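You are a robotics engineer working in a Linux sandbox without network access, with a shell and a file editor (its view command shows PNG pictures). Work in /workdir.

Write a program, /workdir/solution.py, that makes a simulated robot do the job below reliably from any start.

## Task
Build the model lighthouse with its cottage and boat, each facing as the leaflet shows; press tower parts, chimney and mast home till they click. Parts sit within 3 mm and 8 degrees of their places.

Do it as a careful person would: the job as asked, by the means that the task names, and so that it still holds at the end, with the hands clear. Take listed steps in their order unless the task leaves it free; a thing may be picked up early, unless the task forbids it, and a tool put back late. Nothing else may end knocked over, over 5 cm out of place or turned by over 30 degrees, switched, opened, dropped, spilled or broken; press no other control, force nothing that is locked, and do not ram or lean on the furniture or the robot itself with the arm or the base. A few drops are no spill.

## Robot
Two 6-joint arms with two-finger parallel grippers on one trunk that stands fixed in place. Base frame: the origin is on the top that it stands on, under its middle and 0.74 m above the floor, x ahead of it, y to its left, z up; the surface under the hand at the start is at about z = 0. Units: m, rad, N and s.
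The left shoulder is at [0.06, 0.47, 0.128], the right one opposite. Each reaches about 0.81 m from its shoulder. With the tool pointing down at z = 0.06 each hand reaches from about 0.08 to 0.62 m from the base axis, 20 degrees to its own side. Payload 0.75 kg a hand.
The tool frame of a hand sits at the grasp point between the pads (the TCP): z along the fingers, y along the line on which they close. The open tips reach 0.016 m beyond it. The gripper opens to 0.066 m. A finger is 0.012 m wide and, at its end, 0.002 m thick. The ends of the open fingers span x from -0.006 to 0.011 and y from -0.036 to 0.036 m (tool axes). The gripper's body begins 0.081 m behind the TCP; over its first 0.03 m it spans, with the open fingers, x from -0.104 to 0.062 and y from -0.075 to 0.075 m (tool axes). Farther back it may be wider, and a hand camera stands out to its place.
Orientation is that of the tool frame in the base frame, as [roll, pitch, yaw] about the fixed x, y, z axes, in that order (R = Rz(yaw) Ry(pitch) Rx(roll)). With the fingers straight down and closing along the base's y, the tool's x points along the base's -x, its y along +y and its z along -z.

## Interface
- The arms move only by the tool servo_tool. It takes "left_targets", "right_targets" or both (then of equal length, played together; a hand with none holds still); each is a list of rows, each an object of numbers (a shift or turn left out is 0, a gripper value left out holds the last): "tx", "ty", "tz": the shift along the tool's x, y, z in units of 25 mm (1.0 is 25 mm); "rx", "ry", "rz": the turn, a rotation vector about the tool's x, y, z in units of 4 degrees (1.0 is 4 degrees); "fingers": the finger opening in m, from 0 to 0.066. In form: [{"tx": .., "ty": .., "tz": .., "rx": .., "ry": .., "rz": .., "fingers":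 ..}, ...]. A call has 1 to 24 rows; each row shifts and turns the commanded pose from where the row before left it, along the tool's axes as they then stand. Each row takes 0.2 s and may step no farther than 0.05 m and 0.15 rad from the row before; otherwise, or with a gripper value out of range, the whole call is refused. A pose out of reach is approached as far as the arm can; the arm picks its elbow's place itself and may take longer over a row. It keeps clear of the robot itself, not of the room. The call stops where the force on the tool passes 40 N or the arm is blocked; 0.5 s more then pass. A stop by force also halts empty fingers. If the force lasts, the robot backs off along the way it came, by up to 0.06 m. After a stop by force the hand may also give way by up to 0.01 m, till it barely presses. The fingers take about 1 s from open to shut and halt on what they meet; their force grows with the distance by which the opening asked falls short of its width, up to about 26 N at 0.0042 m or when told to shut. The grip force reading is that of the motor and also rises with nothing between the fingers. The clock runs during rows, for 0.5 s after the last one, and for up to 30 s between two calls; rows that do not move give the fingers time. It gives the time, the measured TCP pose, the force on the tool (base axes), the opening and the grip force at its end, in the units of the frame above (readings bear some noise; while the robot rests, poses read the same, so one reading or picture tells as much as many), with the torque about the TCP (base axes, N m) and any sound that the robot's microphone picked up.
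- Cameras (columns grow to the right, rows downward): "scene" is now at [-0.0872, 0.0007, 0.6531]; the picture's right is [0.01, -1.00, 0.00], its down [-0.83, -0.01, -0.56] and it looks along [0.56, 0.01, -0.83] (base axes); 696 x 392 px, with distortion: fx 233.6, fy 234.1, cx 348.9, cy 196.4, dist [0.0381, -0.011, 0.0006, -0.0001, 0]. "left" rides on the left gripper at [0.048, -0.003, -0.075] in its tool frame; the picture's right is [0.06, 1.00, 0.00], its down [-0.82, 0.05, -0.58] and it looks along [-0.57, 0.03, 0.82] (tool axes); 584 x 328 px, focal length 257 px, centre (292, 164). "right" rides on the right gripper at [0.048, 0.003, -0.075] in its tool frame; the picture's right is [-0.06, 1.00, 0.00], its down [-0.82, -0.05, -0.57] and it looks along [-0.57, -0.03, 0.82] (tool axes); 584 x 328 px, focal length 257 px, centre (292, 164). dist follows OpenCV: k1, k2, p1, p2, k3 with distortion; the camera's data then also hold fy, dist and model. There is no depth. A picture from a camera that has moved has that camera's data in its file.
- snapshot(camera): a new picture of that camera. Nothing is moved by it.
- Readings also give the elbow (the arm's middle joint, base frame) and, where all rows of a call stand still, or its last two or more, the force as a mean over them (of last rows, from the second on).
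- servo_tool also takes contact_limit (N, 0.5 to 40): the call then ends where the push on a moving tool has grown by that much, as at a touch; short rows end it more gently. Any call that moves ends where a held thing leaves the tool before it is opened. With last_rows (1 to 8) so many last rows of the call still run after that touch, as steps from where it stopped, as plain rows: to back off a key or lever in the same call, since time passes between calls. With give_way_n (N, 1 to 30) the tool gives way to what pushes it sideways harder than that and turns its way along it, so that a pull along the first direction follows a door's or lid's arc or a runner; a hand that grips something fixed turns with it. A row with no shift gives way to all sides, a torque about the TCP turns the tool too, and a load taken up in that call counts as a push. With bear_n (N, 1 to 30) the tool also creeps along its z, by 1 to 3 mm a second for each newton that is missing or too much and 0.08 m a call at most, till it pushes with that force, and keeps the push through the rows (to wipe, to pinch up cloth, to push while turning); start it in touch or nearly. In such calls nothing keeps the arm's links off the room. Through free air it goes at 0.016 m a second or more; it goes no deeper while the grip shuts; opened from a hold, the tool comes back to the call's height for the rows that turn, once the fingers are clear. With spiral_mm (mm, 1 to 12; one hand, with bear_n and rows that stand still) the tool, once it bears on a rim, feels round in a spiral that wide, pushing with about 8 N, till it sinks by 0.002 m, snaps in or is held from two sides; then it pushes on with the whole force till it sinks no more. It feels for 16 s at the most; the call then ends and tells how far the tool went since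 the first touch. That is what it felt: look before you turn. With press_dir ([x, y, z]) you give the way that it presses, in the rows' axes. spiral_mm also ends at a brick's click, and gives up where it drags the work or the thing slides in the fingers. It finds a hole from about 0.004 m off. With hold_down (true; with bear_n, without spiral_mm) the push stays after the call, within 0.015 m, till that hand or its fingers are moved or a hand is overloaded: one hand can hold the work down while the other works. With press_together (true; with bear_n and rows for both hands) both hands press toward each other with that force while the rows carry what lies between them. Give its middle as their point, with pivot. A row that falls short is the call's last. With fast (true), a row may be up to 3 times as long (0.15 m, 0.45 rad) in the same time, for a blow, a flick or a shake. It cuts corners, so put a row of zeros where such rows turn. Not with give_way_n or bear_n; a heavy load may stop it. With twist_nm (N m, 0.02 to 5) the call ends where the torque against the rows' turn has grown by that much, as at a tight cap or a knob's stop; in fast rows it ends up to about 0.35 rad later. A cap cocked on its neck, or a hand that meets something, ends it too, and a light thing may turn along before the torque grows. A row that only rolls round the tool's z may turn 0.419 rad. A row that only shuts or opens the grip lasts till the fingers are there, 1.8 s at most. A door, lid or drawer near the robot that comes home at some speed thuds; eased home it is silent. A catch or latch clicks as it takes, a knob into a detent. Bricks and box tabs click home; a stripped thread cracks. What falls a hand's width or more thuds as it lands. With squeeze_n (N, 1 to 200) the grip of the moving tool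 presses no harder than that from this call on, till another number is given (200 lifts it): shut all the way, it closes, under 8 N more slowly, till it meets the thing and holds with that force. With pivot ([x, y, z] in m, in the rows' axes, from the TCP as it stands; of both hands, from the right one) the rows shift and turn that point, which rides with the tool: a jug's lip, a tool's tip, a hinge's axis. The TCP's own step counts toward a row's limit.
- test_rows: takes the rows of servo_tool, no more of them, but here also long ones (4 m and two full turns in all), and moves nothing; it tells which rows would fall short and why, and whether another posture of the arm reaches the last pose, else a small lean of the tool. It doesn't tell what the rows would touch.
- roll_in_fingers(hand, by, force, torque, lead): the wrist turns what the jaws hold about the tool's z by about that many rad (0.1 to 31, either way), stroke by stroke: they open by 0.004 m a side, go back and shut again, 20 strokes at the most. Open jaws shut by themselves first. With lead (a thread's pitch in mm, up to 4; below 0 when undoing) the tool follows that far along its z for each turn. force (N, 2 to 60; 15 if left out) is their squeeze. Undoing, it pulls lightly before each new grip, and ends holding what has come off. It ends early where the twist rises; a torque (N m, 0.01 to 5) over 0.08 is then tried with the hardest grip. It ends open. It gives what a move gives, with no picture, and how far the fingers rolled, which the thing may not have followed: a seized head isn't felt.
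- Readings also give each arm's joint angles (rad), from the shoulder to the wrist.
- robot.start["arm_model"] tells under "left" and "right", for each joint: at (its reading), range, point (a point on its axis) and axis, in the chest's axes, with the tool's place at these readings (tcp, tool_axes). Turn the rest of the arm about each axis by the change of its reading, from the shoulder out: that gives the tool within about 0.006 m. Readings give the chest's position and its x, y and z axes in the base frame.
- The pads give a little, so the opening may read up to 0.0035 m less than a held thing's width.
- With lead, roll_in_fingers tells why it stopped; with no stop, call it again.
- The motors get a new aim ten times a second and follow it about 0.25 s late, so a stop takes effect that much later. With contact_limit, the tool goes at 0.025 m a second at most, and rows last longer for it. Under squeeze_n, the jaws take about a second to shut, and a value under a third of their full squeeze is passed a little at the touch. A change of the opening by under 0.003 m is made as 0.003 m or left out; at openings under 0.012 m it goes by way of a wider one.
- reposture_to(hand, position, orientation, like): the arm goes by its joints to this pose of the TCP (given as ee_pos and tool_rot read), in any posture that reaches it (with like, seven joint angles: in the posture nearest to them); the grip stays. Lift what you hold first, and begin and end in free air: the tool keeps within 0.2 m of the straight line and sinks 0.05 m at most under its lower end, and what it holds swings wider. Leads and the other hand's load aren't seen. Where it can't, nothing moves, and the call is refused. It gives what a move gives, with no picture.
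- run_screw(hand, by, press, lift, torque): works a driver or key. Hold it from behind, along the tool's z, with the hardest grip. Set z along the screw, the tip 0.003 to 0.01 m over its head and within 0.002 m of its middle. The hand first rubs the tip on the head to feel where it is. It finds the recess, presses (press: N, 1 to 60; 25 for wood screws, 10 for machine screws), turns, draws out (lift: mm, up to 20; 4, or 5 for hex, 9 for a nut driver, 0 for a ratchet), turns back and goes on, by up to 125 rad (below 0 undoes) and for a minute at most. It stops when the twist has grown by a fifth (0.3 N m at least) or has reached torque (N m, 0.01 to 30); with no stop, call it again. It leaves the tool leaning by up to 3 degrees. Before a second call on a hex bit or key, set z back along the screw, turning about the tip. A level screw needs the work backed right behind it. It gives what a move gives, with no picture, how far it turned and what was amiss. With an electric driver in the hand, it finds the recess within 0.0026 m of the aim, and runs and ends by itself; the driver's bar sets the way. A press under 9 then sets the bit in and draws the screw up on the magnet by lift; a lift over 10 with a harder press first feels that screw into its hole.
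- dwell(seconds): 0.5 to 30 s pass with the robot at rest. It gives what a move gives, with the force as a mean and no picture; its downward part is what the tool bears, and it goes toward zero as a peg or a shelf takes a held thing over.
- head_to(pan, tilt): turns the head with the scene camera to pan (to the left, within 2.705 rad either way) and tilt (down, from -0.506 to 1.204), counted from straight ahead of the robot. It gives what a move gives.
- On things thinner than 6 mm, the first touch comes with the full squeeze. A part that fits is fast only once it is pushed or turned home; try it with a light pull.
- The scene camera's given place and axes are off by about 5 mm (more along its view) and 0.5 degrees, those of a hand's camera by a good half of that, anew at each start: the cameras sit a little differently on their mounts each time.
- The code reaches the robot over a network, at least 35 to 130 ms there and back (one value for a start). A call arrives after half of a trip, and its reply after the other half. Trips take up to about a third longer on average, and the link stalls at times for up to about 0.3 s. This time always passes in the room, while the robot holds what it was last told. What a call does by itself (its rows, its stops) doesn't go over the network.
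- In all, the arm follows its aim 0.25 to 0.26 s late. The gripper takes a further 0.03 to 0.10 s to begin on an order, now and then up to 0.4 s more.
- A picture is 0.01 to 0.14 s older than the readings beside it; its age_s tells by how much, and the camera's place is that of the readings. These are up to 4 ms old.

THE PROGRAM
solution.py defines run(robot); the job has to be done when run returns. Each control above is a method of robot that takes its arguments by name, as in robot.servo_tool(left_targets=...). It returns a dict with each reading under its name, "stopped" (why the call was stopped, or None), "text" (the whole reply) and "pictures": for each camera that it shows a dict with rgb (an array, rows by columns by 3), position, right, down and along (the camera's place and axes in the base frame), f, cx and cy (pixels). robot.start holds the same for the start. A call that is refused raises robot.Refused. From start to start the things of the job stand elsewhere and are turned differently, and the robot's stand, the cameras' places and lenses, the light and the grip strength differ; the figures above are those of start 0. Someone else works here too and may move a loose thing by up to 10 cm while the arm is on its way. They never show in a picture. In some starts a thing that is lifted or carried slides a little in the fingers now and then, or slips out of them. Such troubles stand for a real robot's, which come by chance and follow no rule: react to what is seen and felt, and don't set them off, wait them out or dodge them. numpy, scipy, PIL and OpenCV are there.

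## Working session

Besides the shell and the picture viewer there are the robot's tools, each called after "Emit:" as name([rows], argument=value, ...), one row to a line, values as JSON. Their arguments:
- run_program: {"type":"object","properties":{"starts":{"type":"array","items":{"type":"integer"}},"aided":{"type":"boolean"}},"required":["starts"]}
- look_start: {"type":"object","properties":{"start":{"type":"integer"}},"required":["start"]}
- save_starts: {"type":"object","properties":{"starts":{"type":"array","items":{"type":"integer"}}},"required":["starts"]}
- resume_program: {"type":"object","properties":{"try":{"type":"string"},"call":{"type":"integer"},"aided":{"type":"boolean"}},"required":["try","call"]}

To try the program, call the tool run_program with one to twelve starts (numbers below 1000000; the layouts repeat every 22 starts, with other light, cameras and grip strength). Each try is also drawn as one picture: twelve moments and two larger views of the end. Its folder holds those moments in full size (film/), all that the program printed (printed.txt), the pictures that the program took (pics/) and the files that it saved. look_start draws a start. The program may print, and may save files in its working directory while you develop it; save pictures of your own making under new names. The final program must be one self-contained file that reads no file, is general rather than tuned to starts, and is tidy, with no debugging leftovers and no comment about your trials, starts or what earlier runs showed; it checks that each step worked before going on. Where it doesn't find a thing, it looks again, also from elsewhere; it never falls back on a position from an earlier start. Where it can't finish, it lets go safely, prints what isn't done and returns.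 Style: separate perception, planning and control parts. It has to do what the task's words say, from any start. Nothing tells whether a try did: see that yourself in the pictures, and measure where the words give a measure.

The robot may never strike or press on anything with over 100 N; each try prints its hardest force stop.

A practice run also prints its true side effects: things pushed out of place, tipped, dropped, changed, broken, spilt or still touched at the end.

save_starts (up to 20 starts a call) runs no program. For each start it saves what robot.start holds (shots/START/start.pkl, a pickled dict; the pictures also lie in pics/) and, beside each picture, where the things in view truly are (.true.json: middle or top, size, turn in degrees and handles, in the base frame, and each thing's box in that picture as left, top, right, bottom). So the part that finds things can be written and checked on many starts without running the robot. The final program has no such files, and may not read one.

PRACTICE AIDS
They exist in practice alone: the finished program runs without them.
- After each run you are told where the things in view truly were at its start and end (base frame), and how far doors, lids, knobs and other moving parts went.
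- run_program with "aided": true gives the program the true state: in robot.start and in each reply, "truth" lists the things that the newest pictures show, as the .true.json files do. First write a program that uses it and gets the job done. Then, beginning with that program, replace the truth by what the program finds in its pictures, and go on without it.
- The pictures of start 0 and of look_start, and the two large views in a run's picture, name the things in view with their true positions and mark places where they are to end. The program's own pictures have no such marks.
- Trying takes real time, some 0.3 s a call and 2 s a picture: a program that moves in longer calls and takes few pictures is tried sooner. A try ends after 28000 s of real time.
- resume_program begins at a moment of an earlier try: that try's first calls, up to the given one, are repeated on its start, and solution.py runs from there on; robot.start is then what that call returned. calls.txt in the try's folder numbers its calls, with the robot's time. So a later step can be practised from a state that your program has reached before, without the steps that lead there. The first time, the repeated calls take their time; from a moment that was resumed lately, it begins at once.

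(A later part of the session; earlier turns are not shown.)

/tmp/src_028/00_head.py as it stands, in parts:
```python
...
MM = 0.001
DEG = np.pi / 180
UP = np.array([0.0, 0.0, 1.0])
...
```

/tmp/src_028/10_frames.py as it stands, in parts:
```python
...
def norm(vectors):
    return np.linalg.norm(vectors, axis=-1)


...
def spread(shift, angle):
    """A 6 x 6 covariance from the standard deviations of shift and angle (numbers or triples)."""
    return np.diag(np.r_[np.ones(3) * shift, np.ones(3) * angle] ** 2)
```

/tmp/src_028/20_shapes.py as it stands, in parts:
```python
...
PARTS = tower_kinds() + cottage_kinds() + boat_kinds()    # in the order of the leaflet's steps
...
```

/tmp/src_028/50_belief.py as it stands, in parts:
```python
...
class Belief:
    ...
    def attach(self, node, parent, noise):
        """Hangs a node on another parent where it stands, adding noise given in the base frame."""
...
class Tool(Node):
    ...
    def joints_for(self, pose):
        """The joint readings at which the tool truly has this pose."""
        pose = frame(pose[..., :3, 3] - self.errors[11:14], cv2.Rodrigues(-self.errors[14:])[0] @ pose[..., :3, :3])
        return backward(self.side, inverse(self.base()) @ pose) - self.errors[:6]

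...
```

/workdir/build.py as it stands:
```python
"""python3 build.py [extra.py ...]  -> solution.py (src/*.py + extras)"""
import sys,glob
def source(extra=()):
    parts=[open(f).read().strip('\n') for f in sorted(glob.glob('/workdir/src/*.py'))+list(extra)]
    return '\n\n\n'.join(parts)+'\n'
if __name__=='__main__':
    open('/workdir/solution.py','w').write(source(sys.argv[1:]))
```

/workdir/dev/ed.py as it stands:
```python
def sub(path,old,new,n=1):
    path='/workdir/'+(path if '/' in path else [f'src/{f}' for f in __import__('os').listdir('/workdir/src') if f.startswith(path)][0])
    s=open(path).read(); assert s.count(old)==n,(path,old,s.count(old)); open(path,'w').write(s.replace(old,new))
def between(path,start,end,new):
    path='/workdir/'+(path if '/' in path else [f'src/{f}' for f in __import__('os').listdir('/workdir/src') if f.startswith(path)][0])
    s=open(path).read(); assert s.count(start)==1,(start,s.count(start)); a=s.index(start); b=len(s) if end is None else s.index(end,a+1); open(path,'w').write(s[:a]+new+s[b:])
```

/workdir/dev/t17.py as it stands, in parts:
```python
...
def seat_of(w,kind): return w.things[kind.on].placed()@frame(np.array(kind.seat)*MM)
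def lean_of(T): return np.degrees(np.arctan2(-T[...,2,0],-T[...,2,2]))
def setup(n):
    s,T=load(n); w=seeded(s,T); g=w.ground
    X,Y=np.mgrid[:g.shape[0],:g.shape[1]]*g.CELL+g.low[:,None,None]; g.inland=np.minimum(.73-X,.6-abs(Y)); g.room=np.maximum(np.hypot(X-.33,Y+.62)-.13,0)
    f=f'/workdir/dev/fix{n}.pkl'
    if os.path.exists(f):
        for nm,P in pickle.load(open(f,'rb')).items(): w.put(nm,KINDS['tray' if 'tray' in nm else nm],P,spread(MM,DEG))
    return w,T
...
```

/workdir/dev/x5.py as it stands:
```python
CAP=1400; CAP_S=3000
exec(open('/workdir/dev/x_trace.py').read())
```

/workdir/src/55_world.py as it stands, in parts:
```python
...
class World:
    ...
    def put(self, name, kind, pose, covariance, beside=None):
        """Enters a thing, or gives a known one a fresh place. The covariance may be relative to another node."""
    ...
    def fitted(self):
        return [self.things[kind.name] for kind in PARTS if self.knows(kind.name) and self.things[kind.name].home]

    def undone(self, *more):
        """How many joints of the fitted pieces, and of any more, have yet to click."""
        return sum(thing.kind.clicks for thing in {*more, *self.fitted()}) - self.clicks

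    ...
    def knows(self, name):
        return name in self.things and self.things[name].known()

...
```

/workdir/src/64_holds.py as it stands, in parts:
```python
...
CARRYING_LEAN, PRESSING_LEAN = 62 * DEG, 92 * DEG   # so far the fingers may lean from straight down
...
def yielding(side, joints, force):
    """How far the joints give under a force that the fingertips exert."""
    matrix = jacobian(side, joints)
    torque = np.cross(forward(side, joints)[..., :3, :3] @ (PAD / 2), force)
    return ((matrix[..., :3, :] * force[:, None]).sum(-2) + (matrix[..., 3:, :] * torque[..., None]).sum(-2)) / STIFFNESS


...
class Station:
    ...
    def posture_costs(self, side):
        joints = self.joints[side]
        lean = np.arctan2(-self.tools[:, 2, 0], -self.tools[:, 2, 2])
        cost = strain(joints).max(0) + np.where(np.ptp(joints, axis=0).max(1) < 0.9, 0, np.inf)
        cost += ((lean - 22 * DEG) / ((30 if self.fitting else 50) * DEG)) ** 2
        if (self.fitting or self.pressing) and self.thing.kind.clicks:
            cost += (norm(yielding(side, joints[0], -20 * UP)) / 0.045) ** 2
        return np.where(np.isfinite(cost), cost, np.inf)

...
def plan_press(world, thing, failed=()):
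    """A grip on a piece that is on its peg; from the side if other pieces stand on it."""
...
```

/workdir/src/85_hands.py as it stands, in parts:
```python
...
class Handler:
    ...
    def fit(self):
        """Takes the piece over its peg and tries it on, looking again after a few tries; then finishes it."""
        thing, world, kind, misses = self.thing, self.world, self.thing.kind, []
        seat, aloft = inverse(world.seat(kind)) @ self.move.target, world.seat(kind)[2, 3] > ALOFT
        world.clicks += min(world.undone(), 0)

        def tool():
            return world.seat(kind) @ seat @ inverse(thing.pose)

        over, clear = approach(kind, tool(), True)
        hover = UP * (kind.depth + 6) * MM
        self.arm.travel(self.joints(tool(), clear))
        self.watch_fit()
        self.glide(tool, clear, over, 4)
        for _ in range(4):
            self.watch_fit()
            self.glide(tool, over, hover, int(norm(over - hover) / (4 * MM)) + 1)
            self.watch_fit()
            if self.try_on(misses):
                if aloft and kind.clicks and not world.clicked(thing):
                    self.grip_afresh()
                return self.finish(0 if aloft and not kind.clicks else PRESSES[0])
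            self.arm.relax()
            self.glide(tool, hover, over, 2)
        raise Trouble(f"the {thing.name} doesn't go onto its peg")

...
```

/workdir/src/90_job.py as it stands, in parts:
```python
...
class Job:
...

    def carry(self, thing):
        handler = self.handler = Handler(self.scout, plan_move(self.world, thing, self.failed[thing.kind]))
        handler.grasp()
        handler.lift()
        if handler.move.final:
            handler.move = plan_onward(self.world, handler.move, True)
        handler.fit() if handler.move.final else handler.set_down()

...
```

```bash
cd /workdir && PYTHONPATH=dev python3 - <<'E'
from ed import *
sub('55','''return [self.things[kind.name] for kind in PARTS if self.knows(kind.name) and self.things[kind.name].home]''','''return [self.things[kind.name] for kind in PARTS if kind.name in self.things and self.things[kind.name].home]''')
sub('85','''        world.clicks += min(world.undone(), 0)
''','')
sub('90','''    def carry(self, thing):
''','''    def carry(self, thing):
        self.world.clicks += min(self.world.undone(), 0)
''')
E
cat dev/t17.py | head -40; cat > dev/t37.py <<'E'
from t17 import *
for n in map(int,sys.argv[1:]):
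    w,T=setup(n); out=[]
    for top in (5,8):
        for k in PARTS[:top+1]:
            seat=seat_of(w,k); w.belief.attach(w.put(k.name,k,seat,spread(MM,DEG)),w.things[k.on],spread(0,0))
        for k in PARTS[:top+1]:
            if k.clicks:
                try:
                    m=plan_press(w,w.things[k.name]); P=m.target@m.hold.tool; q=w.tools[m.side].joints_for(P)
                    out.append('%s%d/%.0f'%(m.side[0],round(lean_of(P)),norm(yielding(m.side,q,-20*UP))*1e3))
                except Trouble: out.append('FAIL')
        out.append('|')
    print(n,' '.join(out),flush=True)
E
cd dev && (python3 t37.py 0 1 2 3 4 5 6 7 8 9 10 > /tmp/a.txt & python3 t37.py 11 12 13 14 15 16 17 18 19 20 21 > /tmp/b.txt; wait; cat /tmp/a.txt /tmp/b.txt)
```

```text
from pal import *
def seat_of(w,kind): return w.things[kind.on].placed()@frame(np.array(kind.seat)*MM)
def lean_of(T): return np.degrees(np.arctan2(-T[...,2,0],-T[...,2,2]))
def setup(n):
    s,T=load(n); w=seeded(s,T); g=w.ground
    X,Y=np.mgrid[:g.shape[0],:g.shape[1]]*g.CELL+g.low[:,None,None]; g.inland=np.minimum(.73-X,.6-abs(Y)); g.room=np.maximum(np.hypot(X-.33,Y+.62)-.13,0)
    f=f'/workdir/dev/fix{n}.pkl'
    if os.path.exists(f):
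        for nm,P in pickle.load(open(f,'rb')).items(): w.put(nm,KINDS['tray' if 'tray' in nm else nm],P,spread(MM,DEG))
    return w,T
if __name__=='__main__':
  for a in sys.argv[1:]:
    n,name=a.split(':'); w,T=setup(int(n))
    for k in PARTS:
        seat=seat_of(w,k)
        if k.name==name: break
        w.put(k.name,k,seat,spread(MM,DEG))
    th=w.things[name]; H=exact_holds(k)+pinches(k,th.placed()); out=a
    for st in (Station(w,th,H,th.placed()),Station(w,th,H,seat,True)):
        out+='\n   '+('seat' if st.fitting else 'from')+str(st.poses[0][:3,3])
        for ph in range(2):
            for side in SIDES:
                c=st.costs[side]; ok=np.isfinite(c)
                if ok.any(): i=c.argmin(); out+=' %s %s n%d best %.0f lean %d az %d;'%('chk' if ph else 'ik',side[0],ok.sum(),c[i],lean_of(st.tools[i]),np.degrees(heading(st.tools[i]))+180)
            if not ph: st.check()
    print(out)
0 r65/53 r65/63 r65/65 l65/64 r75/63 r35/44 | r65/53 r65/63 r65/65 l65/64 r75/63 r35/44 r85/63 r40/45 |
1 r65/55 r70/57 r65/66 l65/68 r75/62 r35/44 | r65/55 r70/57 r65/66 l65/68 r75/62 r35/44 r90/56 r40/45 |
2 r65/59 r65/58 r65/60 r65/62 r75/66 r30/42 | r65/59 r65/58 r65/60 r65/62 r75/66 r30/42 r90/58 r35/43 |
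3 r65/61 r65/58 r65/60 r65/61 r75/66 r35/44 | r65/61 r65/58 r65/60 r65/61 r75/66 r35/44 r90/58 r40/45 |
4 l65/52 l65/61 l65/62 l65/64 r75/67 l40/46 | l65/52 l65/61 l65/62 l65/64 r75/67 l40/46 l90/60 l45/48 |
5 r65/53 r65/63 r65/65 l65/64 r75/63 r35/44 | r65/53 r65/63 r65/65 l65/64 r75/63 r35/44 r90/56 r40/45 |
6 r65/65 r65/62 r65/63 r65/64 r75/68 r45/48 | r65/65 r65/62 r65/63 r65/64 r75/68 r45/48 r90/60 r50/50 |
7 r65/55 r70/58 r65/64 r65/59 r75/63 r35/44 | r65/55 r70/58 r65/64 r65/59 r75/63 r35/44 r90/56 r40/45 |
8 r65/57 l65/69 l65/69 l65/70 r75/64 r50/50 | r65/57 l65/69 l65/69 l65/70 r75/64 r50/50 r90/66 r55/51 |
9 r65/58 r65/59 r65/61 r65/63 r75/67 r35/44 | r65/58 r65/59 r65/61 r65/63 r75/67 r35/44 r90/59 r45/47 |
10 r65/55 r70/57 r65/65 l65/68 r75/63 r35/44 | r65/55 r70/57 r65/65 l65/68 r75/63 r35/44 r90/56 r40/45 |
11 r65/62 r65/60 r65/62 r65/62 r75/66 r35/44 | r65/62 r65/60 r65/62 r65/62 r75/66 r35/44 r90/59 r40/45 |
12 r65/59 r70/58 r65/65 l65/64 r75/63 r35/44 | r65/59 r70/58 r65/65 l65/64 r75/63 r35/44 r90/56 r40/45 |
13 l65/61 l70/56 l65/66 l65/57 l75/61 l35/43 | l65/61 l70/56 l65/66 l65/57 l75/61 l35/43 l90/55 l40/45 |
14 r65/57 r65/61 r65/63 r65/61 r75/65 r35/44 | r65/57 r65/61 r65/63 r65/61 r75/65 r35/44 r90/58 r45/47 |
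15 r65/59 r65/60 r65/62 r65/63 r75/68 r40/46 | r65/59 r65/60 r65/62 r65/63 r75/68 r40/46 r90/60 r45/47 |
16 r65/56 r65/56 r65/58 r65/59 r75/57 r30/41 | r65/56 r65/56 r65/58 r65/59 r75/57 r30/41 r90/56 r35/42 |
17 l65/63 l65/61 l65/62 l65/63 l75/67 l40/46 | l65/63 l65/61 l65/62 l65/63 l75/67 l40/46 l90/59 l45/47 |
18 r65/65 r65/66 r65/65 r65/67 r75/70 r55/53 | r65/65 r65/66 r65/65 r65/67 r75/70 r55/53 l90/65 r60/54 |
19 r65/57 r70/56 l65/66 l65/67 r75/61 r35/44 | r65/57 r70/56 l65/66 l65/67 r75/61 r35/44 r90/55 r40/45 |
20 r65/58 r65/64 r65/66 r65/61 l75/64 l40/46 | r65/58 r65/64 r65/66 r65/61 l75/64 l40/46 l90/57 l45/47 |
21 r65/57 r70/56 l65/65 l65/67 r75/61 r35/44 | r65/57 r70/56 l65/65 l65/67 r75/61 r35/44 r90/55 r40/45 |
```

```bash
cd /workdir && PYTHONPATH=dev python3 - <<'E'
from ed import *
sub('64','''        cost += ((lean - 22 * DEG) / ((30 if self.fitting else 50) * DEG)) ** 2
''','''        cost += ((lean - (-30 if self.pressing else 22) * DEG) / ((30 if self.fitting else 50) * DEG)) ** 2
''')
E
cd dev && (python3 t37.py 0 2 4 6 8 > /tmp/a.txt & python3 t37.py 13 15 18 20 > /tmp/b.txt; wait; cat /tmp/a.txt /tmp/b.txt); cd ..; cat dev/sm.py
```

```text
0 r-55/56 r-65/63 r-65/65 r-65/59 r-75/59 r-35/49 | r-55/56 r-65/63 r-65/65 r-65/59 r-75/59 r-35/49 r-90/54 r-50/52 |
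2 r-55/57 r-65/58 r-65/60 r-65/62 r-80/56 r-35/46 | r-55/57 r-65/58 r-65/60 r-65/62 r-80/56 r-35/46 r-90/58 r-40/48 |
4 r-55/56 l-65/52 l-65/62 l-65/64 l-75/68 l-40/50 | r-55/56 l-65/52 l-65/62 l-65/64 l-75/68 l-40/50 l-90/60 l-45/52 |
6 r-55/62 r-65/62 r-65/63 r-65/64 r-75/68 r-45/53 | r-55/62 r-65/62 r-65/63 r-65/64 r-75/68 r-45/53 r-90/60 r-50/55 |
8 r-55/69 r-65/69 l-65/69 r-65/61 r-75/64 r-55/54 | r-55/69 r-65/69 l-65/69 r-65/61 r-75/64 r-55/54 r-90/66 r-60/56 |
13 l-55/58 l-70/56 l-70/57 l-70/59 l-75/61 l-35/49 | l-55/58 l-70/56 l-70/57 l-70/59 l-75/61 l-35/49 l-90/54 l-40/52 |
15 r-55/55 r-65/60 r-65/62 r-65/63 r-80/58 r-40/50 | r-55/55 r-65/60 r-65/62 r-65/63 r-80/58 r-40/50 r-90/59 r-45/52 |
18 r-55/56 r-65/64 r-65/65 r-65/67 l-75/67 l-55/56 | r-55/63 r-65/67 r-65/65 r-65/67 l-75/67 l-55/56 l-90/65 l-60/58 |
20 l-55/63 l-70/59 r-65/66 l-70/61 l-75/64 r-45/51 | l-55/63 l-70/59 r-65/66 l-70/61 l-75/64 r-45/51 l-90/57 l-50/52 |
"""one line per move. usage: sm.py runglob [-q: only moves with trouble]"""
import sys,glob,re
quiet='-q' in sys.argv
for d in [d for a in sys.argv[1:] if a[0]!='-' for d in sorted(glob.glob('/workdir/runs/'+a+'*'))]:
    L=open(d+'/log.txt').read().split('\n'); print('#',d.split('/')[-1]); rows=[]; cur=None; low=False
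    def ab(s):
        for a,b in(('wide red ring','wrr'),('wide white ring','wwr'),('narrow red ring','nrr'),('narrow white ring','nwr')): s=s.replace(a,b)
        return s
    for l in map(ab,L):
        t=l.split()
        if not t: continue
        if t[0]=='==':
            if t[2] in('fit','set_down') and cur and cur['k']=='pick': cur['s']+=' > %s%s'%('' if t[2]=='fit' else 'DOWN ',t[8]); cur['k']=t[2]; continue
            cur=dict(k=t[2],s='%s '%t[1]+(' '.join([t[3],t[4][0].upper()+t[8]]+[t[5]]*(t[5]!='exact')) if t[2]=='pick' else ' '.join(t[2:4] if t[2]=='examine' else t[2:9])),x='',tries=0,press=0,q=1,bad=False); rows.append(cur)
        elif cur is None: continue
        elif t[0]=='TROUBLE': cur['x']+=' [T%s %s]'%(t[1],' '.join(t[2:])[:70]); cur['bad']=True
        elif t[0]=='REFUSED': cur['x']+=' [REF %s]'%' '.join(t[1:])[:70]; cur['bad']=True
        elif t[0]=='!!':
            if 'stopped' not in l: cur['x']+=' '+''.join(t[2:])[:20]
        elif t[0]=='sits':
            if not ' True ' in l: cur['x']+=' NOSIT'+l[l.index('['):]; cur['bad']=True
        elif t[0]=='examined': cur['x']+=' '+' '.join(t[1:]); cur['bad']|=t[1]!='True'
        elif t[0]=='recognised': cur['x']+=' '+t[1]
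        elif t[0]=='facings': cur['x']+=' m'+t[-1]
        elif t[0]=='look':
            for n,q in re.findall(r'([a-z]+) (\d\.\d\d!?)',l.split('err')[0]):
                if float(q.rstrip('!'))<.4: cur['x']+=' %s@%s:%s'%(n,t[1],q[1:])
        elif t[0]=='Traceback': cur['x']+=' EXC '+[x for x in L if x.strip()][-1][:100]; cur['bad']=True
        elif t[0]=='accept': cur['x']+=' '+' '.join(t[1:]).replace(' owed 0','')
        if len(t)>1 and t[0].isdigit():
            if t[1][:5]=='lower' and not low: cur['tries']+=1
            if t[1][:5]=='press': cur['press']=max(cur['press'],int(t[1][5:]))
            low=t[1][:5]=='lower'
    for r in rows:
        if not quiet or r['bad'] or r['tries']>2: print(' ',r['s'],('x%d p%d'%(r['tries'],r['press']))*(r['k']=='fit' or r['press']>0),r['x'][:400])
```

```bash
cd /workdir && PYTHONPATH=dev python3 - <<'E'
from ed import *
sub('64','''        cost += ((lean - (-30 if self.pressing else 22) * DEG) / ((30 if self.fitting else 50) * DEG)) ** 2
''','''        if self.pressing:
            cost += (lean / (50 * DEG)) ** 2 + 2 * (lean > CARRYING_LEAN)
        else:
            cost += ((lean - 22 * DEG) / ((30 if self.fitting else 50) * DEG)) ** 2
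''')
E
(cd dev; python3 t37.py 0 8 13); sed -i 's/^CAP=.*/CAP=1900; CAP_S=6000/' dev/x5.py; python3 build.py dev/x5.py
```

```text
0 r65/53 r-65/63 r-65/65 r-65/59 r-75/59 r35/44 | r65/53 r-65/63 r-65/65 r-65/59 r-75/59 r35/44 r-90/54 r40/45 |
8 r65/57 r-65/69 l-65/69 r-65/61 r-75/64 r50/50 | r65/57 r-65/69 l-65/69 r-65/61 r-75/64 r50/50 r-90/66 r55/51 |
13 l65/61 l-70/56 l-65/56 l-65/57 l-75/61 l35/43 | l65/61 l-70/56 l-65/56 l-65/57 l-75/61 l35/43 l-90/54 l40/45 |
```

Emit:
run_program(starts=[1,2,3,5], aided=true)

```text
start 1: the program ran to its end; ended at 1544 s after 1310 calls; force stops 0; side effects: none; picture: runs/029_start1/film.png
truly, at the start (base frame, m): model island middle [0.506, 0.002, 0.02], turned 94.0 degrees; model beacon middle [0.651, -0.278, 0.02], turned 97.0 degrees; model cottage middle [0.587, 0.195, 0.022], turned -168.0 degrees; cottage roof middle [0.493, 0.344, 0.023], turned 55.0 degrees; model fishing boat middle [0.576, 0.365, 0.018], turned 53.0 degrees; wheelhouse middle [0.635, 0.374, 0.014], turned 168.0 degrees; tower foot middle [0.448, -0.23, 0.028], turned 82.0 degrees; wide red tower ring middle [0.561, -0.372, 0.026], turned 97.0 degrees; wide white tower ring middle [0.636, -0.202, 0.026], turned 97.0 degrees; narrow red tower ring middle [0.546, -0.288, 0.026], turned 97.0 degrees; narrow white tower ring middle [0.66, -0.355, 0.026], turned 97.0 degrees; tower gallery middle [0.462, -0.384, 0.015], turned 97.0 degrees; lantern glass middle [0.452, -0.305, 0.023], turned 97.0 degrees; lantern dome middle [0.541, -0.208, 0.024], turned 97.0 degrees; model chimney middle [0.393, 0.086, 0.007], turned 103.0 degrees; model mast middle [0.64, 0.21, 0.036], turned 90.0 degrees
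truly, at the end (base frame, m): model island middle [0.506, 0.002, 0.02], turned 94.0 degrees; model cottage middle [0.47, 0.025, 0.047], turned 94.0 degrees; cottage roof middle [0.471, 0.025, 0.077], turned 94.0 degrees; model fishing boat middle [0.544, 0.069, 0.03], turned 94.0 degrees; wheelhouse middle [0.545, 0.05, 0.044], turned 95.0 degrees; tower foot middle [0.492, -0.065, 0.054], turned 95.0 degrees; wide red tower ring middle [0.492, -0.065, 0.09], turned 131.0 degrees; wide white tower ring middle [0.492, -0.066, 0.124], turned 122.0 degrees; narrow red tower ring middle [0.492, -0.066, 0.158], turned 122.0 degrees; narrow white tower ring middle [0.492, -0.066, 0.192], turned 129.0 degrees; tower gallery middle [0.492, -0.066, 0.216], turned 60.0 degrees; lantern glass middle [0.492, -0.066, 0.238], turned 30.0 degrees; lantern dome middle [0.492, -0.066, 0.27], turned 78.0 degrees; model chimney middle [0.47, 0.042, 0.096], turned 121.0 degrees; model mast middle [0.543, 0.082, 0.066], turned 64.0 degrees; blue t-shirt middle [0.301, -0.555, 0.039], its own corners (two of the hem, then the upper outer ends) [[0.297, -0.478, 0.007], [0.328, -0.561, 0.002], [0.201, -0.575, 0.001], [0.373, -0.499, 0.003]], the middle of its top edge [0.226, -0.616, 0.007], 15% lying open
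Trying again: the beacon doesn't sit in its place
Trying again: the glass doesn't go onto its peg
Not done: 1 of the joints gave no click.
calls 1310 real 2400

start 2: the program ran to its end; ended at 1220 s after 991 calls; force stops 0; side effects: none; picture: runs/029_start2/film.png
truly, at the start (base frame, m): model island middle [0.509, -0.05, 0.02], turned 85.0 degrees; model beacon middle [0.625, -0.354, 0.02], turned 88.0 degrees; model cottage middle [0.507, 0.146, 0.022], turned 139.0 degrees; cottage roof middle [0.424, 0.234, 0.023], turned -95.0 degrees; model fishing boat middle [0.593, 0.303, 0.018], turned -155.0 degrees; wheelhouse middle [0.471, 0.326, 0.014], turned -14.0 degrees; tower foot middle [0.434, -0.274, 0.028], turned 73.0 degrees; wide red tower ring middle [0.522, -0.433, 0.026], turned 88.0 degrees; wide white tower ring middle [0.624, -0.277, 0.026], turned 88.0 degrees; narrow red tower ring middle [0.521, -0.348, 0.026], turned 88.0 degrees; narrow white tower ring middle [0.622, -0.432, 0.026], turned 88.0 degrees; tower gallery middle [0.422, -0.429, 0.015], turned 88.0 degrees; lantern glass middle [0.425, -0.349, 0.023], turned 88.0 degrees; lantern dome middle [0.529, -0.268, 0.024], turned 88.0 degrees; model chimney middle [0.588, 0.12, 0.011], turned -142.0 degrees; model mast middle [0.64, 0.16, 0.036], turned 90.0 degrees
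truly, at the end (base frame, m): model island middle [0.509, -0.05, 0.02], turned 85.0 degrees; model cottage middle [0.477, -0.021, 0.047], turned 85.0 degrees; cottage roof middle [0.477, -0.022, 0.077], turned 85.0 degrees; model fishing boat middle [0.557, 0.01, 0.03], turned 85.0 degrees; wheelhouse middle [0.555, -0.008, 0.044], turned -95.0 degrees; tower foot middle [0.485, -0.114, 0.054], turned 85.0 degrees; wide red tower ring middle [0.485, -0.114, 0.09], turned 134.0 degrees; wide white tower ring middle [0.485, -0.114, 0.124], turned 114.0 degrees; narrow red tower ring middle [0.485, -0.114, 0.158], turned 93.0 degrees; narrow white tower ring middle [0.485, -0.114, 0.192], turned 123.0 degrees; tower gallery middle [0.485, -0.114, 0.215], turned -177.0 degrees; lantern glass middle [0.485, -0.114, 0.238], turned 62.0 degrees; lantern dome middle [0.485, -0.114, 0.27], turned 63.0 degrees; model chimney middle [0.479, -0.005, 0.095], turned 133.0 degrees; model mast middle [0.558, 0.023, 0.066], turned 75.0 degrees; blue t-shirt middle [0.301, -0.605, 0.039], its own corners (two of the hem, then the upper outer ends) [[0.297, -0.528, 0.007], [0.328, -0.611, 0.002], [0.201, -0.625, 0.001], [0.373, -0.549, 0.003]], the middle of its top edge [0.226, -0.666, 0.007], 15% lying open
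The model is built.
calls 991 real 1834

start 3: the program ran to its end; ended at 1325 s after 1060 calls; force stops 0; side effects: none; picture: runs/029_start3/film.png
truly, at the start (base frame, m): model island middle [0.517, -0.013, 0.02], turned 86.0 degrees; model beacon middle [0.638, -0.317, 0.02], turned 88.0 degrees; model cottage middle [0.394, 0.067, 0.018], turned -92.0 degrees; cottage roof middle [0.468, 0.298, 0.023], turned 129.0 degrees; model fishing boat middle [0.548, 0.359, 0.018], turned -2.0 degrees; wheelhouse middle [0.656, 0.313, 0.014], turned -127.0 degrees; tower foot middle [0.446, -0.238, 0.028], turned 73.0 degrees; wide red tower ring middle [0.535, -0.396, 0.026], turned 88.0 degrees; wide white tower ring middle [0.636, -0.239, 0.026], turned 88.0 degrees; narrow red tower ring middle [0.533, -0.311, 0.026], turned 88.0 degrees; narrow white tower ring middle [0.636, -0.395, 0.026], turned 88.0 degrees; tower gallery middle [0.435, -0.393, 0.015], turned 88.0 degrees; lantern glass middle [0.438, -0.313, 0.023], turned 88.0 degrees; lantern dome middle [0.541, -0.231, 0.024], turned 88.0 degrees; model chimney middle [0.431, 0.216, 0.011], turned 116.0 degrees; model mast middle [0.639, 0.215, 0.036], turned 89.0 degrees
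truly, at the end (base frame, m): model island middle [0.516, -0.014, 0.02], turned 86.0 degrees; model beacon middle [0.504, -0.067, 0.234], turned 140.0 degrees; model cottage middle [0.394, 0.067, 0.018], turned -92.0 degrees; cottage roof middle [0.468, 0.298, 0.023], turned 129.0 degrees; model fishing boat middle [0.548, 0.359, 0.018], turned -2.0 degrees; wheelhouse middle [0.656, 0.313, 0.014], turned -127.0 degrees; tower foot middle [0.494, -0.078, 0.054], turned 87.0 degrees; wide red tower ring middle [0.494, -0.078, 0.09], turned 125.0 degrees; wide white tower ring middle [0.494, -0.078, 0.124], turned 93.0 degrees; narrow red tower ring middle [0.494, -0.078, 0.158], turned 92.0 degrees; narrow white tower ring middle [0.494, -0.078, 0.194], turned 135.0 degrees; tower gallery middle [0.494, -0.078, 0.217], turned 91.0 degrees; lantern glass middle [0.464, -0.295, 0.023], turned -4.0 degrees; lantern dome middle [0.541, -0.231, 0.024], turned 88.0 degrees; model chimney middle [0.431, 0.216, 0.011], turned 116.0 degrees; model mast middle [0.639, 0.215, 0.036], turned 89.0 degrees
Trying again: the fingers don't get down to the wide white ring
Trying again: the glass doesn't go onto its peg
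Trying again: the glass doesn't go onto its peg
Trying again: no arm can bring the glass to its place
Trying again: no arm can bring the glass to its place
Trying again: no arm can bring the glass to its place
Trying again: no arm can bring the glass to its place
Trying again: no arm can bring the glass to its place
Trying again: no arm can bring the glass to its place
Trying again: no arm can bring the glass to its place
Trying again: no arm can bring the glass to its place
Trying again: no arm can bring the glass to its place
Trying again: no arm can bring the glass to its place
Giving up: the glass can't be got into its place.
Trying again: there is no free path for the right arm
Not done: 1 of the joints gave no click.
Not done: glass, dome, cottage, roof, chimney, boat, wheelhouse, mast.
calls 1059 real 2193

start 5: the program ran to its end; ended at 1982 s after 1614 calls; force stops 0; side effects: none; picture: runs/029_start5/film.png
truly, at the start (base frame, m): model island middle [0.52, -0.01, 0.02], turned 90.0 degrees; model beacon middle [0.63, -0.29, 0.02], turned 93.0 degrees; model cottage middle [0.394, 0.029, 0.018], turned 145.0 degrees; cottage roof middle [0.49, 0.336, 0.023], turned -166.0 degrees; model fishing boat middle [0.618, 0.373, 0.018], turned -97.0 degrees; wheelhouse middle [0.607, 0.276, 0.014], turned -60.0 degrees; tower foot middle [0.431, -0.228, 0.028], turned 78.0 degrees; wide red tower ring middle [0.534, -0.378, 0.026], turned 93.0 degrees; wide white tower ring middle [0.621, -0.213, 0.026], turned 93.0 degrees; narrow red tower ring middle [0.525, -0.293, 0.026], turned 93.0 degrees; narrow white tower ring middle [0.634, -0.368, 0.026], turned 93.0 degrees; tower gallery middle [0.434, -0.383, 0.015], turned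 93.0 degrees; lantern glass middle [0.43, -0.303, 0.023], turned 93.0 degrees; lantern dome middle [0.526, -0.213, 0.024], turned 93.0 degrees; model chimney middle [0.621, 0.063, 0.007], turned -138.0 degrees; model mast middle [0.64, 0.21, 0.036], turned 90.0 degrees
truly, at the end (base frame, m): model island middle [0.52, -0.01, 0.02], turned 90.0 degrees; model cottage middle [0.486, 0.016, 0.047], turned 89.0 degrees; cottage roof middle [0.486, 0.016, 0.077], turned 89.0 degrees; model fishing boat middle [0.563, 0.054, 0.03], turned 90.0 degrees; wheelhouse middle [0.563, 0.036, 0.044], turned -180.0 degrees; tower foot middle [0.502, -0.076, 0.054], turned 90.0 degrees; wide red tower ring middle [0.502, -0.076, 0.09], turned 102.0 degrees; wide white tower ring middle [0.502, -0.076, 0.124], turned 114.0 degrees; narrow red tower ring middle [0.502, -0.076, 0.158], turned 142.0 degrees; narrow white tower ring middle [0.502, -0.076, 0.192], turned 120.0 degrees; tower gallery middle [0.502, -0.076, 0.216], turned 174.0 degrees; lantern glass middle [0.502, -0.076, 0.238], turned 29.0 degrees; lantern dome middle [0.502, -0.076, 0.27], turned 139.0 degrees; model chimney middle [0.486, 0.033, 0.095], turned -178.0 degrees; model mast middle [0.563, 0.067, 0.066], turned 73.0 degrees; blue t-shirt middle [0.301, -0.555, 0.039], its own corners (two of the hem, then the upper outer ends) [[0.297, -0.478, 0.007], [0.328, -0.561, 0.002], [0.201, -0.575, 0.001], [0.373, -0.499, 0.003]], the middle of its top edge [0.226, -0.616, 0.007], 15% lying open
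Trying again: the beacon doesn't sit in its place
Trying again: the boat doesn't sit in its place
Trying again: the boat doesn't sit in its place
The model is built.
calls 1614 real 3051
```

```bash
cd /workdir && python3 dev/sm.py 029_start1 029_start2 | cut -c1-330
```

```text
# 029_start1
  2 survey_table  
  38 examine foot   0.67 m361 True err[0.1 -0.6 -0.0] yaw -1 tilt 0/0
  41 foot R20 > 19 x1 p15  snap [-0.3 0.1 0.4 | -0.2 -0.2 0.0]
  98 wrr R20 > 20 x1 p18  snap [-0.1 -0.1 -0.3 | -0.1 -0.1 0.0]
  156 wwr R30 > 30 x1 p9  holde@163:.28 holde@167:.28 holde@172:.26 snap [-0.1 -0.1 0.2 | -0.4 0.2 -0.0]
  213 nrr R25 > 25 x1 p12  holde@217:.32 holde@224:.38 snap [-0.3 -0.2 -0.2 | 0.2 -0.3 0.0]
  278 nwr R30 > 29 x1 p12  holde@289:.33 holde@294:.34 snap [0.0 0.0 0.2 | -0.0 0.2 -0.0]
  344 gallery R35 > 35 x1 p9  snap [0.0 -0.0 -0.1 | 0.3 -0.4 0.0]
  403 beacon R35 > 33 x1 p0  holde@410:.27 holde@414:.25 holde@419:.17! NOSIT[1.3 0.8 0.4 | 4.0 -5.7 0.0] [T456 the beacon doesn't sit in its place]
  456 back off  
  457 inspect beacon   True [0.1 -1.2 -1.1 | -0.1 -1.6 0.2] [0.1 -1.2 -1.1 | -0.1 -1.6 0.2]
  466 glass R40 > 40 x6 p0  pop pop snap [T609 the glass doesn't go onto its peg]
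  609 back off  
  616 set_down glass right exact w31 lean 49  
  638 examine glass   0.62 True err[1.1 -0.7 -0.5] tilt 0/0
  642 glass R50 > 50 x1 p27  snap [-0.2 -0.2 -0.3 | -0.1 0.1 0.0] owed 1
  714 press again wrr 30  
  714 wrr R-65 x0 p15  snap [-0.2 -0.7 -0.6 | -0.5 0.1 0.0]
  751 dome R40 > 39 x1 p12  snap [0.0 -0.1 -0.4 | -0.0 0.2 -0.0]
  811 examine cottage   0.73 m181 True err[-2.1 2.2 -0.0] yaw -0 tilt 0/0
  816 cottage L30 > 30 x1 p9  [-0.5 0.4 0.2 | 0.0 -0.1 -0.1]
  876 examine roof   0.66 m6061 True err[-1.0 1.3 -0.4] yaw -0 tilt 0/0
  880 roof L25 > 26 x1 p9  [-0.3 0.1 -0.2 | 0.1 -0.1 -0.3]
  932 examine chimney   0.75 0.75 True err[-1.2 0.5 -1.3] tilt 90/90
  940 chimney L-40 > 50 x2 p27  [0.5 -0.3 1.1 | -0.0 0.4 -0.0] owed 1
  1011 press again chimney 30  
  1011 chimney L20 x0 p30  [0.5 -0.3 0.5 | -0.2 0.2 -0.0] owed 1
  1052 press again chimney 33  
  1052 chimney L20 x0 p33  [0.6 -0.1 0.5 | -0.3 0.4 -0.0] owed 1
  1090 examine boat   0.68 m5174 True err[-1.4 1.7 0.3] yaw 0 tilt 0/0
  1094 boat L25 > 25 x1 p9  [0.5 2.1 -0.6 | -0.9 -1.3 -0.1]
  1155 wheelhouse L35 > 35 x1 p9  boat@1190:.28 boat@1208:.32 [0.1 0.2 0.0 | -1.4 -0.2 0.4]
  1208 mast L25 > 26 x1 p21  snap [0.3 -0.0 -0.0 | 0.8 1.0 -0.0]
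  1271 review   NOSIT[0.4 2.9 -1.6 | 1.9 -0.3 1.6]
  1278 inspect boat   True [0.8 1.9 -0.6 | -0.3 1.4 -0.2] [0.8 1.9 -0.6 | -0.3 1.4 -0.2]
  1284 review   NOSIT[-1.4 0.0 2.9 | -0.9 -4.1 -1.8]
  1290 inspect cottage   True [0.7 -0.1 -0.1 | 0.5 -1.6 0.5] [0.7 -0.1 -0.1 | 0.5 -1.6 0.5]
  1300 review  
# 029_start2
  2 survey_table  
  38 examine foot   0.74 m646 True err[0.4 -3.2 0.4] yaw -2 tilt 0/0
  41 foot R15 > 15 x1 p9  snap [-0.2 -0.1 0.3 | -0.1 -0.1 0.0]
  102 wrr R15 > 15 x2 p12  holde@109:.35 holde@113:.33 holde@118:.30 snap [-0.2 -0.1 -0.2 | 0.0 -0.2 0.0]
  168 wwr R20 > 20 x1 p21  holde@172:.32 holde@175:.15 holde@179:.11! snap [-0.1 -0.0 0.3 | -0.4 0.3 -0.0]
  230 nrr R20 > 20 x1 p12  snap [-0.2 -0.2 -0.2 | 0.1 -0.5 0.0]
  291 nwr R20 > 20 x1 p12  snap [-0.1 0.0 0.2 | -0.3 0.1 -0.0]
  349 gallery R25 > 25 x1 p9  snap [0.1 0.2 -0.0 | 0.4 -0.3 0.0]
  407 beacon R25 > 23 x1 p0  [0.4 -0.2 0.2 | 0.1 -0.5 0.0]
  452 glass R30 > 29 x1 p18  snap [0.1 -0.0 0.3 | -0.4 0.2 -0.0]
  521 dome R30 > 31 x1 p12  snap [0.1 0.1 -0.1 | 0.1 -0.1 0.0]
  581 examine cottage   0.76 m-0 0.74 m1510 True err[-1.1 1.3 -0.2] yaw 0 tilt 0/0
  589 cottage L35 > 35 x1 p9  [-0.3 0.8 -0.1 | 0.1 -0.2 -0.6]
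  639 examine roof   0.61 m7516 True err[-0.1 1.3 -0.0] yaw -1 tilt 0/0
  643 roof L40 > 40 x1 p9  [-0.3 0.3 0.1 | 0.2 -0.1 -0.3]
  698 examine chimney   0.71 0.78 True err[0.7 1.4 -0.4] tilt 90/90
  705 chimney L-40 > 58 x2 p27  snap [0.3 -0.3 -1.2 | 7.2 16.8 0.0]
  776 examine boat   0.62 m3208 True err[0.6 1.9 -0.6] yaw 0 tilt 0/0
  780 boat L35 > 35 x5 p9  [0.3 1.4 -0.5 | -0.7 -1.1 0.8]
  878 wheelhouse L35 > 35 x1 p9  [-0.1 -0.0 -0.2 | -0.9 -0.8 -0.7]
  928 mast L30 > 30 x1 p15  snap [0.2 0.1 0.1 | 0.2 0.5 0.0]
  982 review  
```

```bash
cd /workdir && python3 dev/sm.py 029_start3 029_start5 | cut -c1-330
```

```text
# 029_start3
  2 survey_table  
  38 examine glass   0.61 True err[-1.6 -3.5 -0.1] tilt 0/0
  41 examine gallery   0.60 True err[-1.6 -3.7 -0.3] tilt 0/0
  44 examine foot   0.77 m-0 0.71 m-0 m41 m1914 True err[-1.4 -2.2 0.2] yaw 0 tilt 0/0
  60 foot R20 > 20 x1 p12  snap [-0.3 -0.1 0.3 | 0.2 -0.4 0.0]
  113 wrr R20 > 20 x1 p12  snap [-0.3 -0.4 -0.5 | -0.2 -0.1 0.0]
  171 wwr R25   holde@178:.13! [T192 the fingers don't get down to the wwr]
  192 back off  
  199 examine wwr   0.78 True err[-0.7 -2.7 0.1] tilt 0/0
  203 wwr R35 > 35 x1 p27  snap [-0.1 -0.1 0.4 | -0.5 0.3 -0.0]
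  267 nrr R25 > 25 x1 p27  snap [-0.5 -0.2 -0.4 | 0.4 -0.1 -0.0]
  336 nwr R30 > 30 x1 p18  [0.1 -0.0 0.8 | -0.1 0.3 -0.0] owed 1
  402 press again nwr 30  
  402 nwr R30 x0 p30  [-0.1 0.2 0.6 | -0.2 0.3 -0.0] owed 1
  440 press again nwr 33  
  440 nwr R30 x0 p33  pop snap [-0.0 0.0 0.5 | -0.2 0.3 -0.0] owed 1
  482 press again foot 33  
  482 foot R65 x0 p33  [-0.0 -0.7 0.2 | -0.7 -0.2 -0.0] owed 1
  522 gallery R30 > 30 x1 p9  snap [0.2 0.3 0.0 | 0.4 -0.5 0.0]
  581 beacon R35 > 32 x7 p0  [-0.4 0.7 0.3 | -0.6 -0.8 -0.0]
  702 glass R35 > 48 x4 p0  beaco@734:.32 beaco@742:.04 beaco@760:.21! beaco@768:.06 beaco@786:.17! beaco@794:.06 beaco@810:.07! beaco@818:.07 pop snap [T834 the glass doesn't go onto its peg]
  834 back off  
  841 set_down glass right exact w31 lean 49  
  864 examine glass   0.52 0.55 True err[-1.9 -3.1 -0.4] tilt 0/0
  871 glass R35 > 35 x4 p0  beaco@898:.22! beaco@903:.18! beaco@911:.00 pop snap beaco@937:.18! beaco@945:.12 beaco@961:.36 beaco@969:.02 beaco@985:.19! beaco@993:.06 [T1008 the glass doesn't go onto its peg]
  1008 back off  
  1015 set_down glass right exact w31 lean -46   [REF 1017 reposture_to it found no way there; nothing moved] glass@1018:.14! thud,thud
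  1059 examine glass   True err[-376.9 -77.6 388.1] tilt 180/44 [T1059 no arm can bring the glass to its place] [T1059 no arm can bring the glass to its place] [T1059 no arm can bring the glass to its place] [T1059 no arm can bring the glass to its place] [T1059 no arm can bring the glass to its place] [T1059 no arm can bring th
# 029_start5
  2 survey_table  
  38 examine gallery   0.57 0.60 True err[-0.6 -0.7 0.2] tilt 0/0
  45 examine glass   0.68 True err[-0.6 -0.6 0.2] tilt 0/0
  48 examine foot   0.79 m-0 0.70 m396 True err[-0.1 -1.4 0.6] yaw 0 tilt 0/0
  55 foot R15 > 15 x1 p21  snap [-0.3 -0.1 0.3 | -0.1 -0.2 0.0]
  113 wrr R20 > 20 x1 p21  holde@120:.30 snap [-0.2 -0.1 -0.5 | 0.0 -0.4 0.0]
  172 wwr R20 > 20 x1 p15  holde@176:.39 holde@183:.26 holde@188:.30 snap [-0.1 -0.0 0.3 | -0.4 0.3 -0.0]
  232 nrr R25 > 25 x1 p6  holde@236:.35 holde@239:.29 holde@243:.24! snap [-0.2 -0.1 -0.4 | 0.3 -0.6 0.0]
  289 nwr R30 > 30 x1 p27  beaco@300:.26 [0.1 -0.0 0.6 | -0.4 0.4 -0.0] owed 1
  359 press again nwr 30  
  359 nwr R30 x0 p21  snap [0.0 0.0 0.2 | -0.1 0.3 -0.0]
  397 gallery R30 > 30 x1 p15  [0.3 0.3 0.2 | 0.2 -0.4 0.0] owed 1
  457 press again gallery 30  
  457 gallery R35 x0 p15  [0.1 0.3 0.2 | 0.1 -0.1 0.0] owed 1
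  494 press again gallery 33  
  494 gallery R35 x0 p21  snap pop snap [0.1 0.1 -0.3 | 0.3 -0.1 -0.0]
  529 beacon R35 > 33 x1 p0  NOSIT[0.4 -2.0 3.6 | 2.2 -3.6 0.0] [T581 the beacon doesn't sit in its place]
  581 back off  
  582 inspect beacon   True [-1.5 -3.2 5.3 | 0.8 -1.6 -0.0] NOSIT[-1.5 -3.2 5.3 | 0.8 -1.6 -0.0]
  589 beacon R47 > 46 x1 p0  pop [-0.5 0.1 -0.7 | 0.4 -0.7 -0.0] owed 1
  644 press again wrr 30  
  644 wrr R-65 x0 p15  snap [-0.3 -1.1 -0.9 | -0.7 0.1 -0.0]
  681 glass R40 > 39 x3 p27  pop snap [-0.2 -0.3 -0.1 | 0.0 0.2 -0.0] owed 1
  781 press again wrr 30  
  781 wrr R-65 x0 p18  snap [-0.2 -1.1 -0.7 | -0.6 -0.0 -0.0]
  819 dome R35 > 34 x1 p27  pop snap [-0.1 0.0 -0.5 | 0.2 -0.2 0.0] owed 1
  888 press again wrr 30  
  888 wrr R-65 x0 p15  snap [-0.0 -0.7 -0.8 | 0.1 -0.2 0.0]
  921 examine cottage   0.74 m645 True err[-0.6 0.0 -1.0] yaw -0 tilt 0/0
  926 cottage L30 > 31 x1 p9  wwr@956:.35 [-0.3 0.3 0.0 | 0.2 0.1 -0.4]
  980 examine roof   0.53 0.62 m13760 True err[-0.8 0.8 -0.5] yaw 0 tilt 0/0
  988 roof L30 > 30 x1 p9  cotta@1029:.29 [-0.3 0.2 -0.1 | 0.2 -0.1 -0.7]
  1045 examine chimney   0.81 0.83 True err[-0.4 1.0 -1.1] tilt 90/90
  1052 chimney L35 > DOWN 35  
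  1105 examine chimney   0.80 0.80 True err[-0.9 0.7 -0.0] tilt 90/90
  1113 chimney L-45 > 45 x1 p15  snap [0.3 0.1 0.4 | 0.1 -0.4 -0.0]
  1173 examine boat   0.74 m3591 True err[-0.3 0.7 -0.7] yaw -0 tilt 0/0
  1177 boat L20 > DOWN 20  
  1230 examine boat   0.69 m4288 True err[-0.7 0.9 -0.8] yaw 0 tilt 0/0
  1234 boat L45 > 45 x1 p9  NOSIT[-0.3 0.6 5.3 | 8.5 -0.1 -0.3] [T1293 the boat doesn't sit in its place]
  1293 back off  
  1294 inspect boat   True [-0.2 -0.2 4.9 | 8.1 0.1 -0.2] NOSIT[-0.2 -0.2 4.9 | 8.1 0.1 -0.2]
  1301 boat L47 > 55 x1 p9  NOSIT[-0.3 -0.6 5.4 | 8.3 -0.3 0.0] [T1363 the boat doesn't sit in its place]
  1363 back off  
  1364 inspect boat   True [-0.2 -1.7 5.0 | 8.1 -0.4 0.2] NOSIT[-0.2 -1.7 5.0 | 8.1 -0.4 0.2]
  1371 boat L29 > 33 x1 p9  [0.1 1.6 -0.7 | -0.1 -0.6 0.4]
  1422 wheelhouse L50 > 50 x1 p9  [-0.1 -0.1 0.1 | -0.7 0.1 0.2]
  1476 mast L25 > 25 x1 p21  [0.1 -0.1 0.8 | 0.1 0.2 -0.0] owed 1
  1531 press again mast 30  
  1531 mast L30 x0 p24  [0.4 0.0 1.0 | -0.0 0.2 -0.0] owed 1
  1567 press again mast 33  
  1567 mast L30 x0 p21  snap [0.2 0.2 0.3 | -0.4 -0.1 -0.0]
  1605 review  
```

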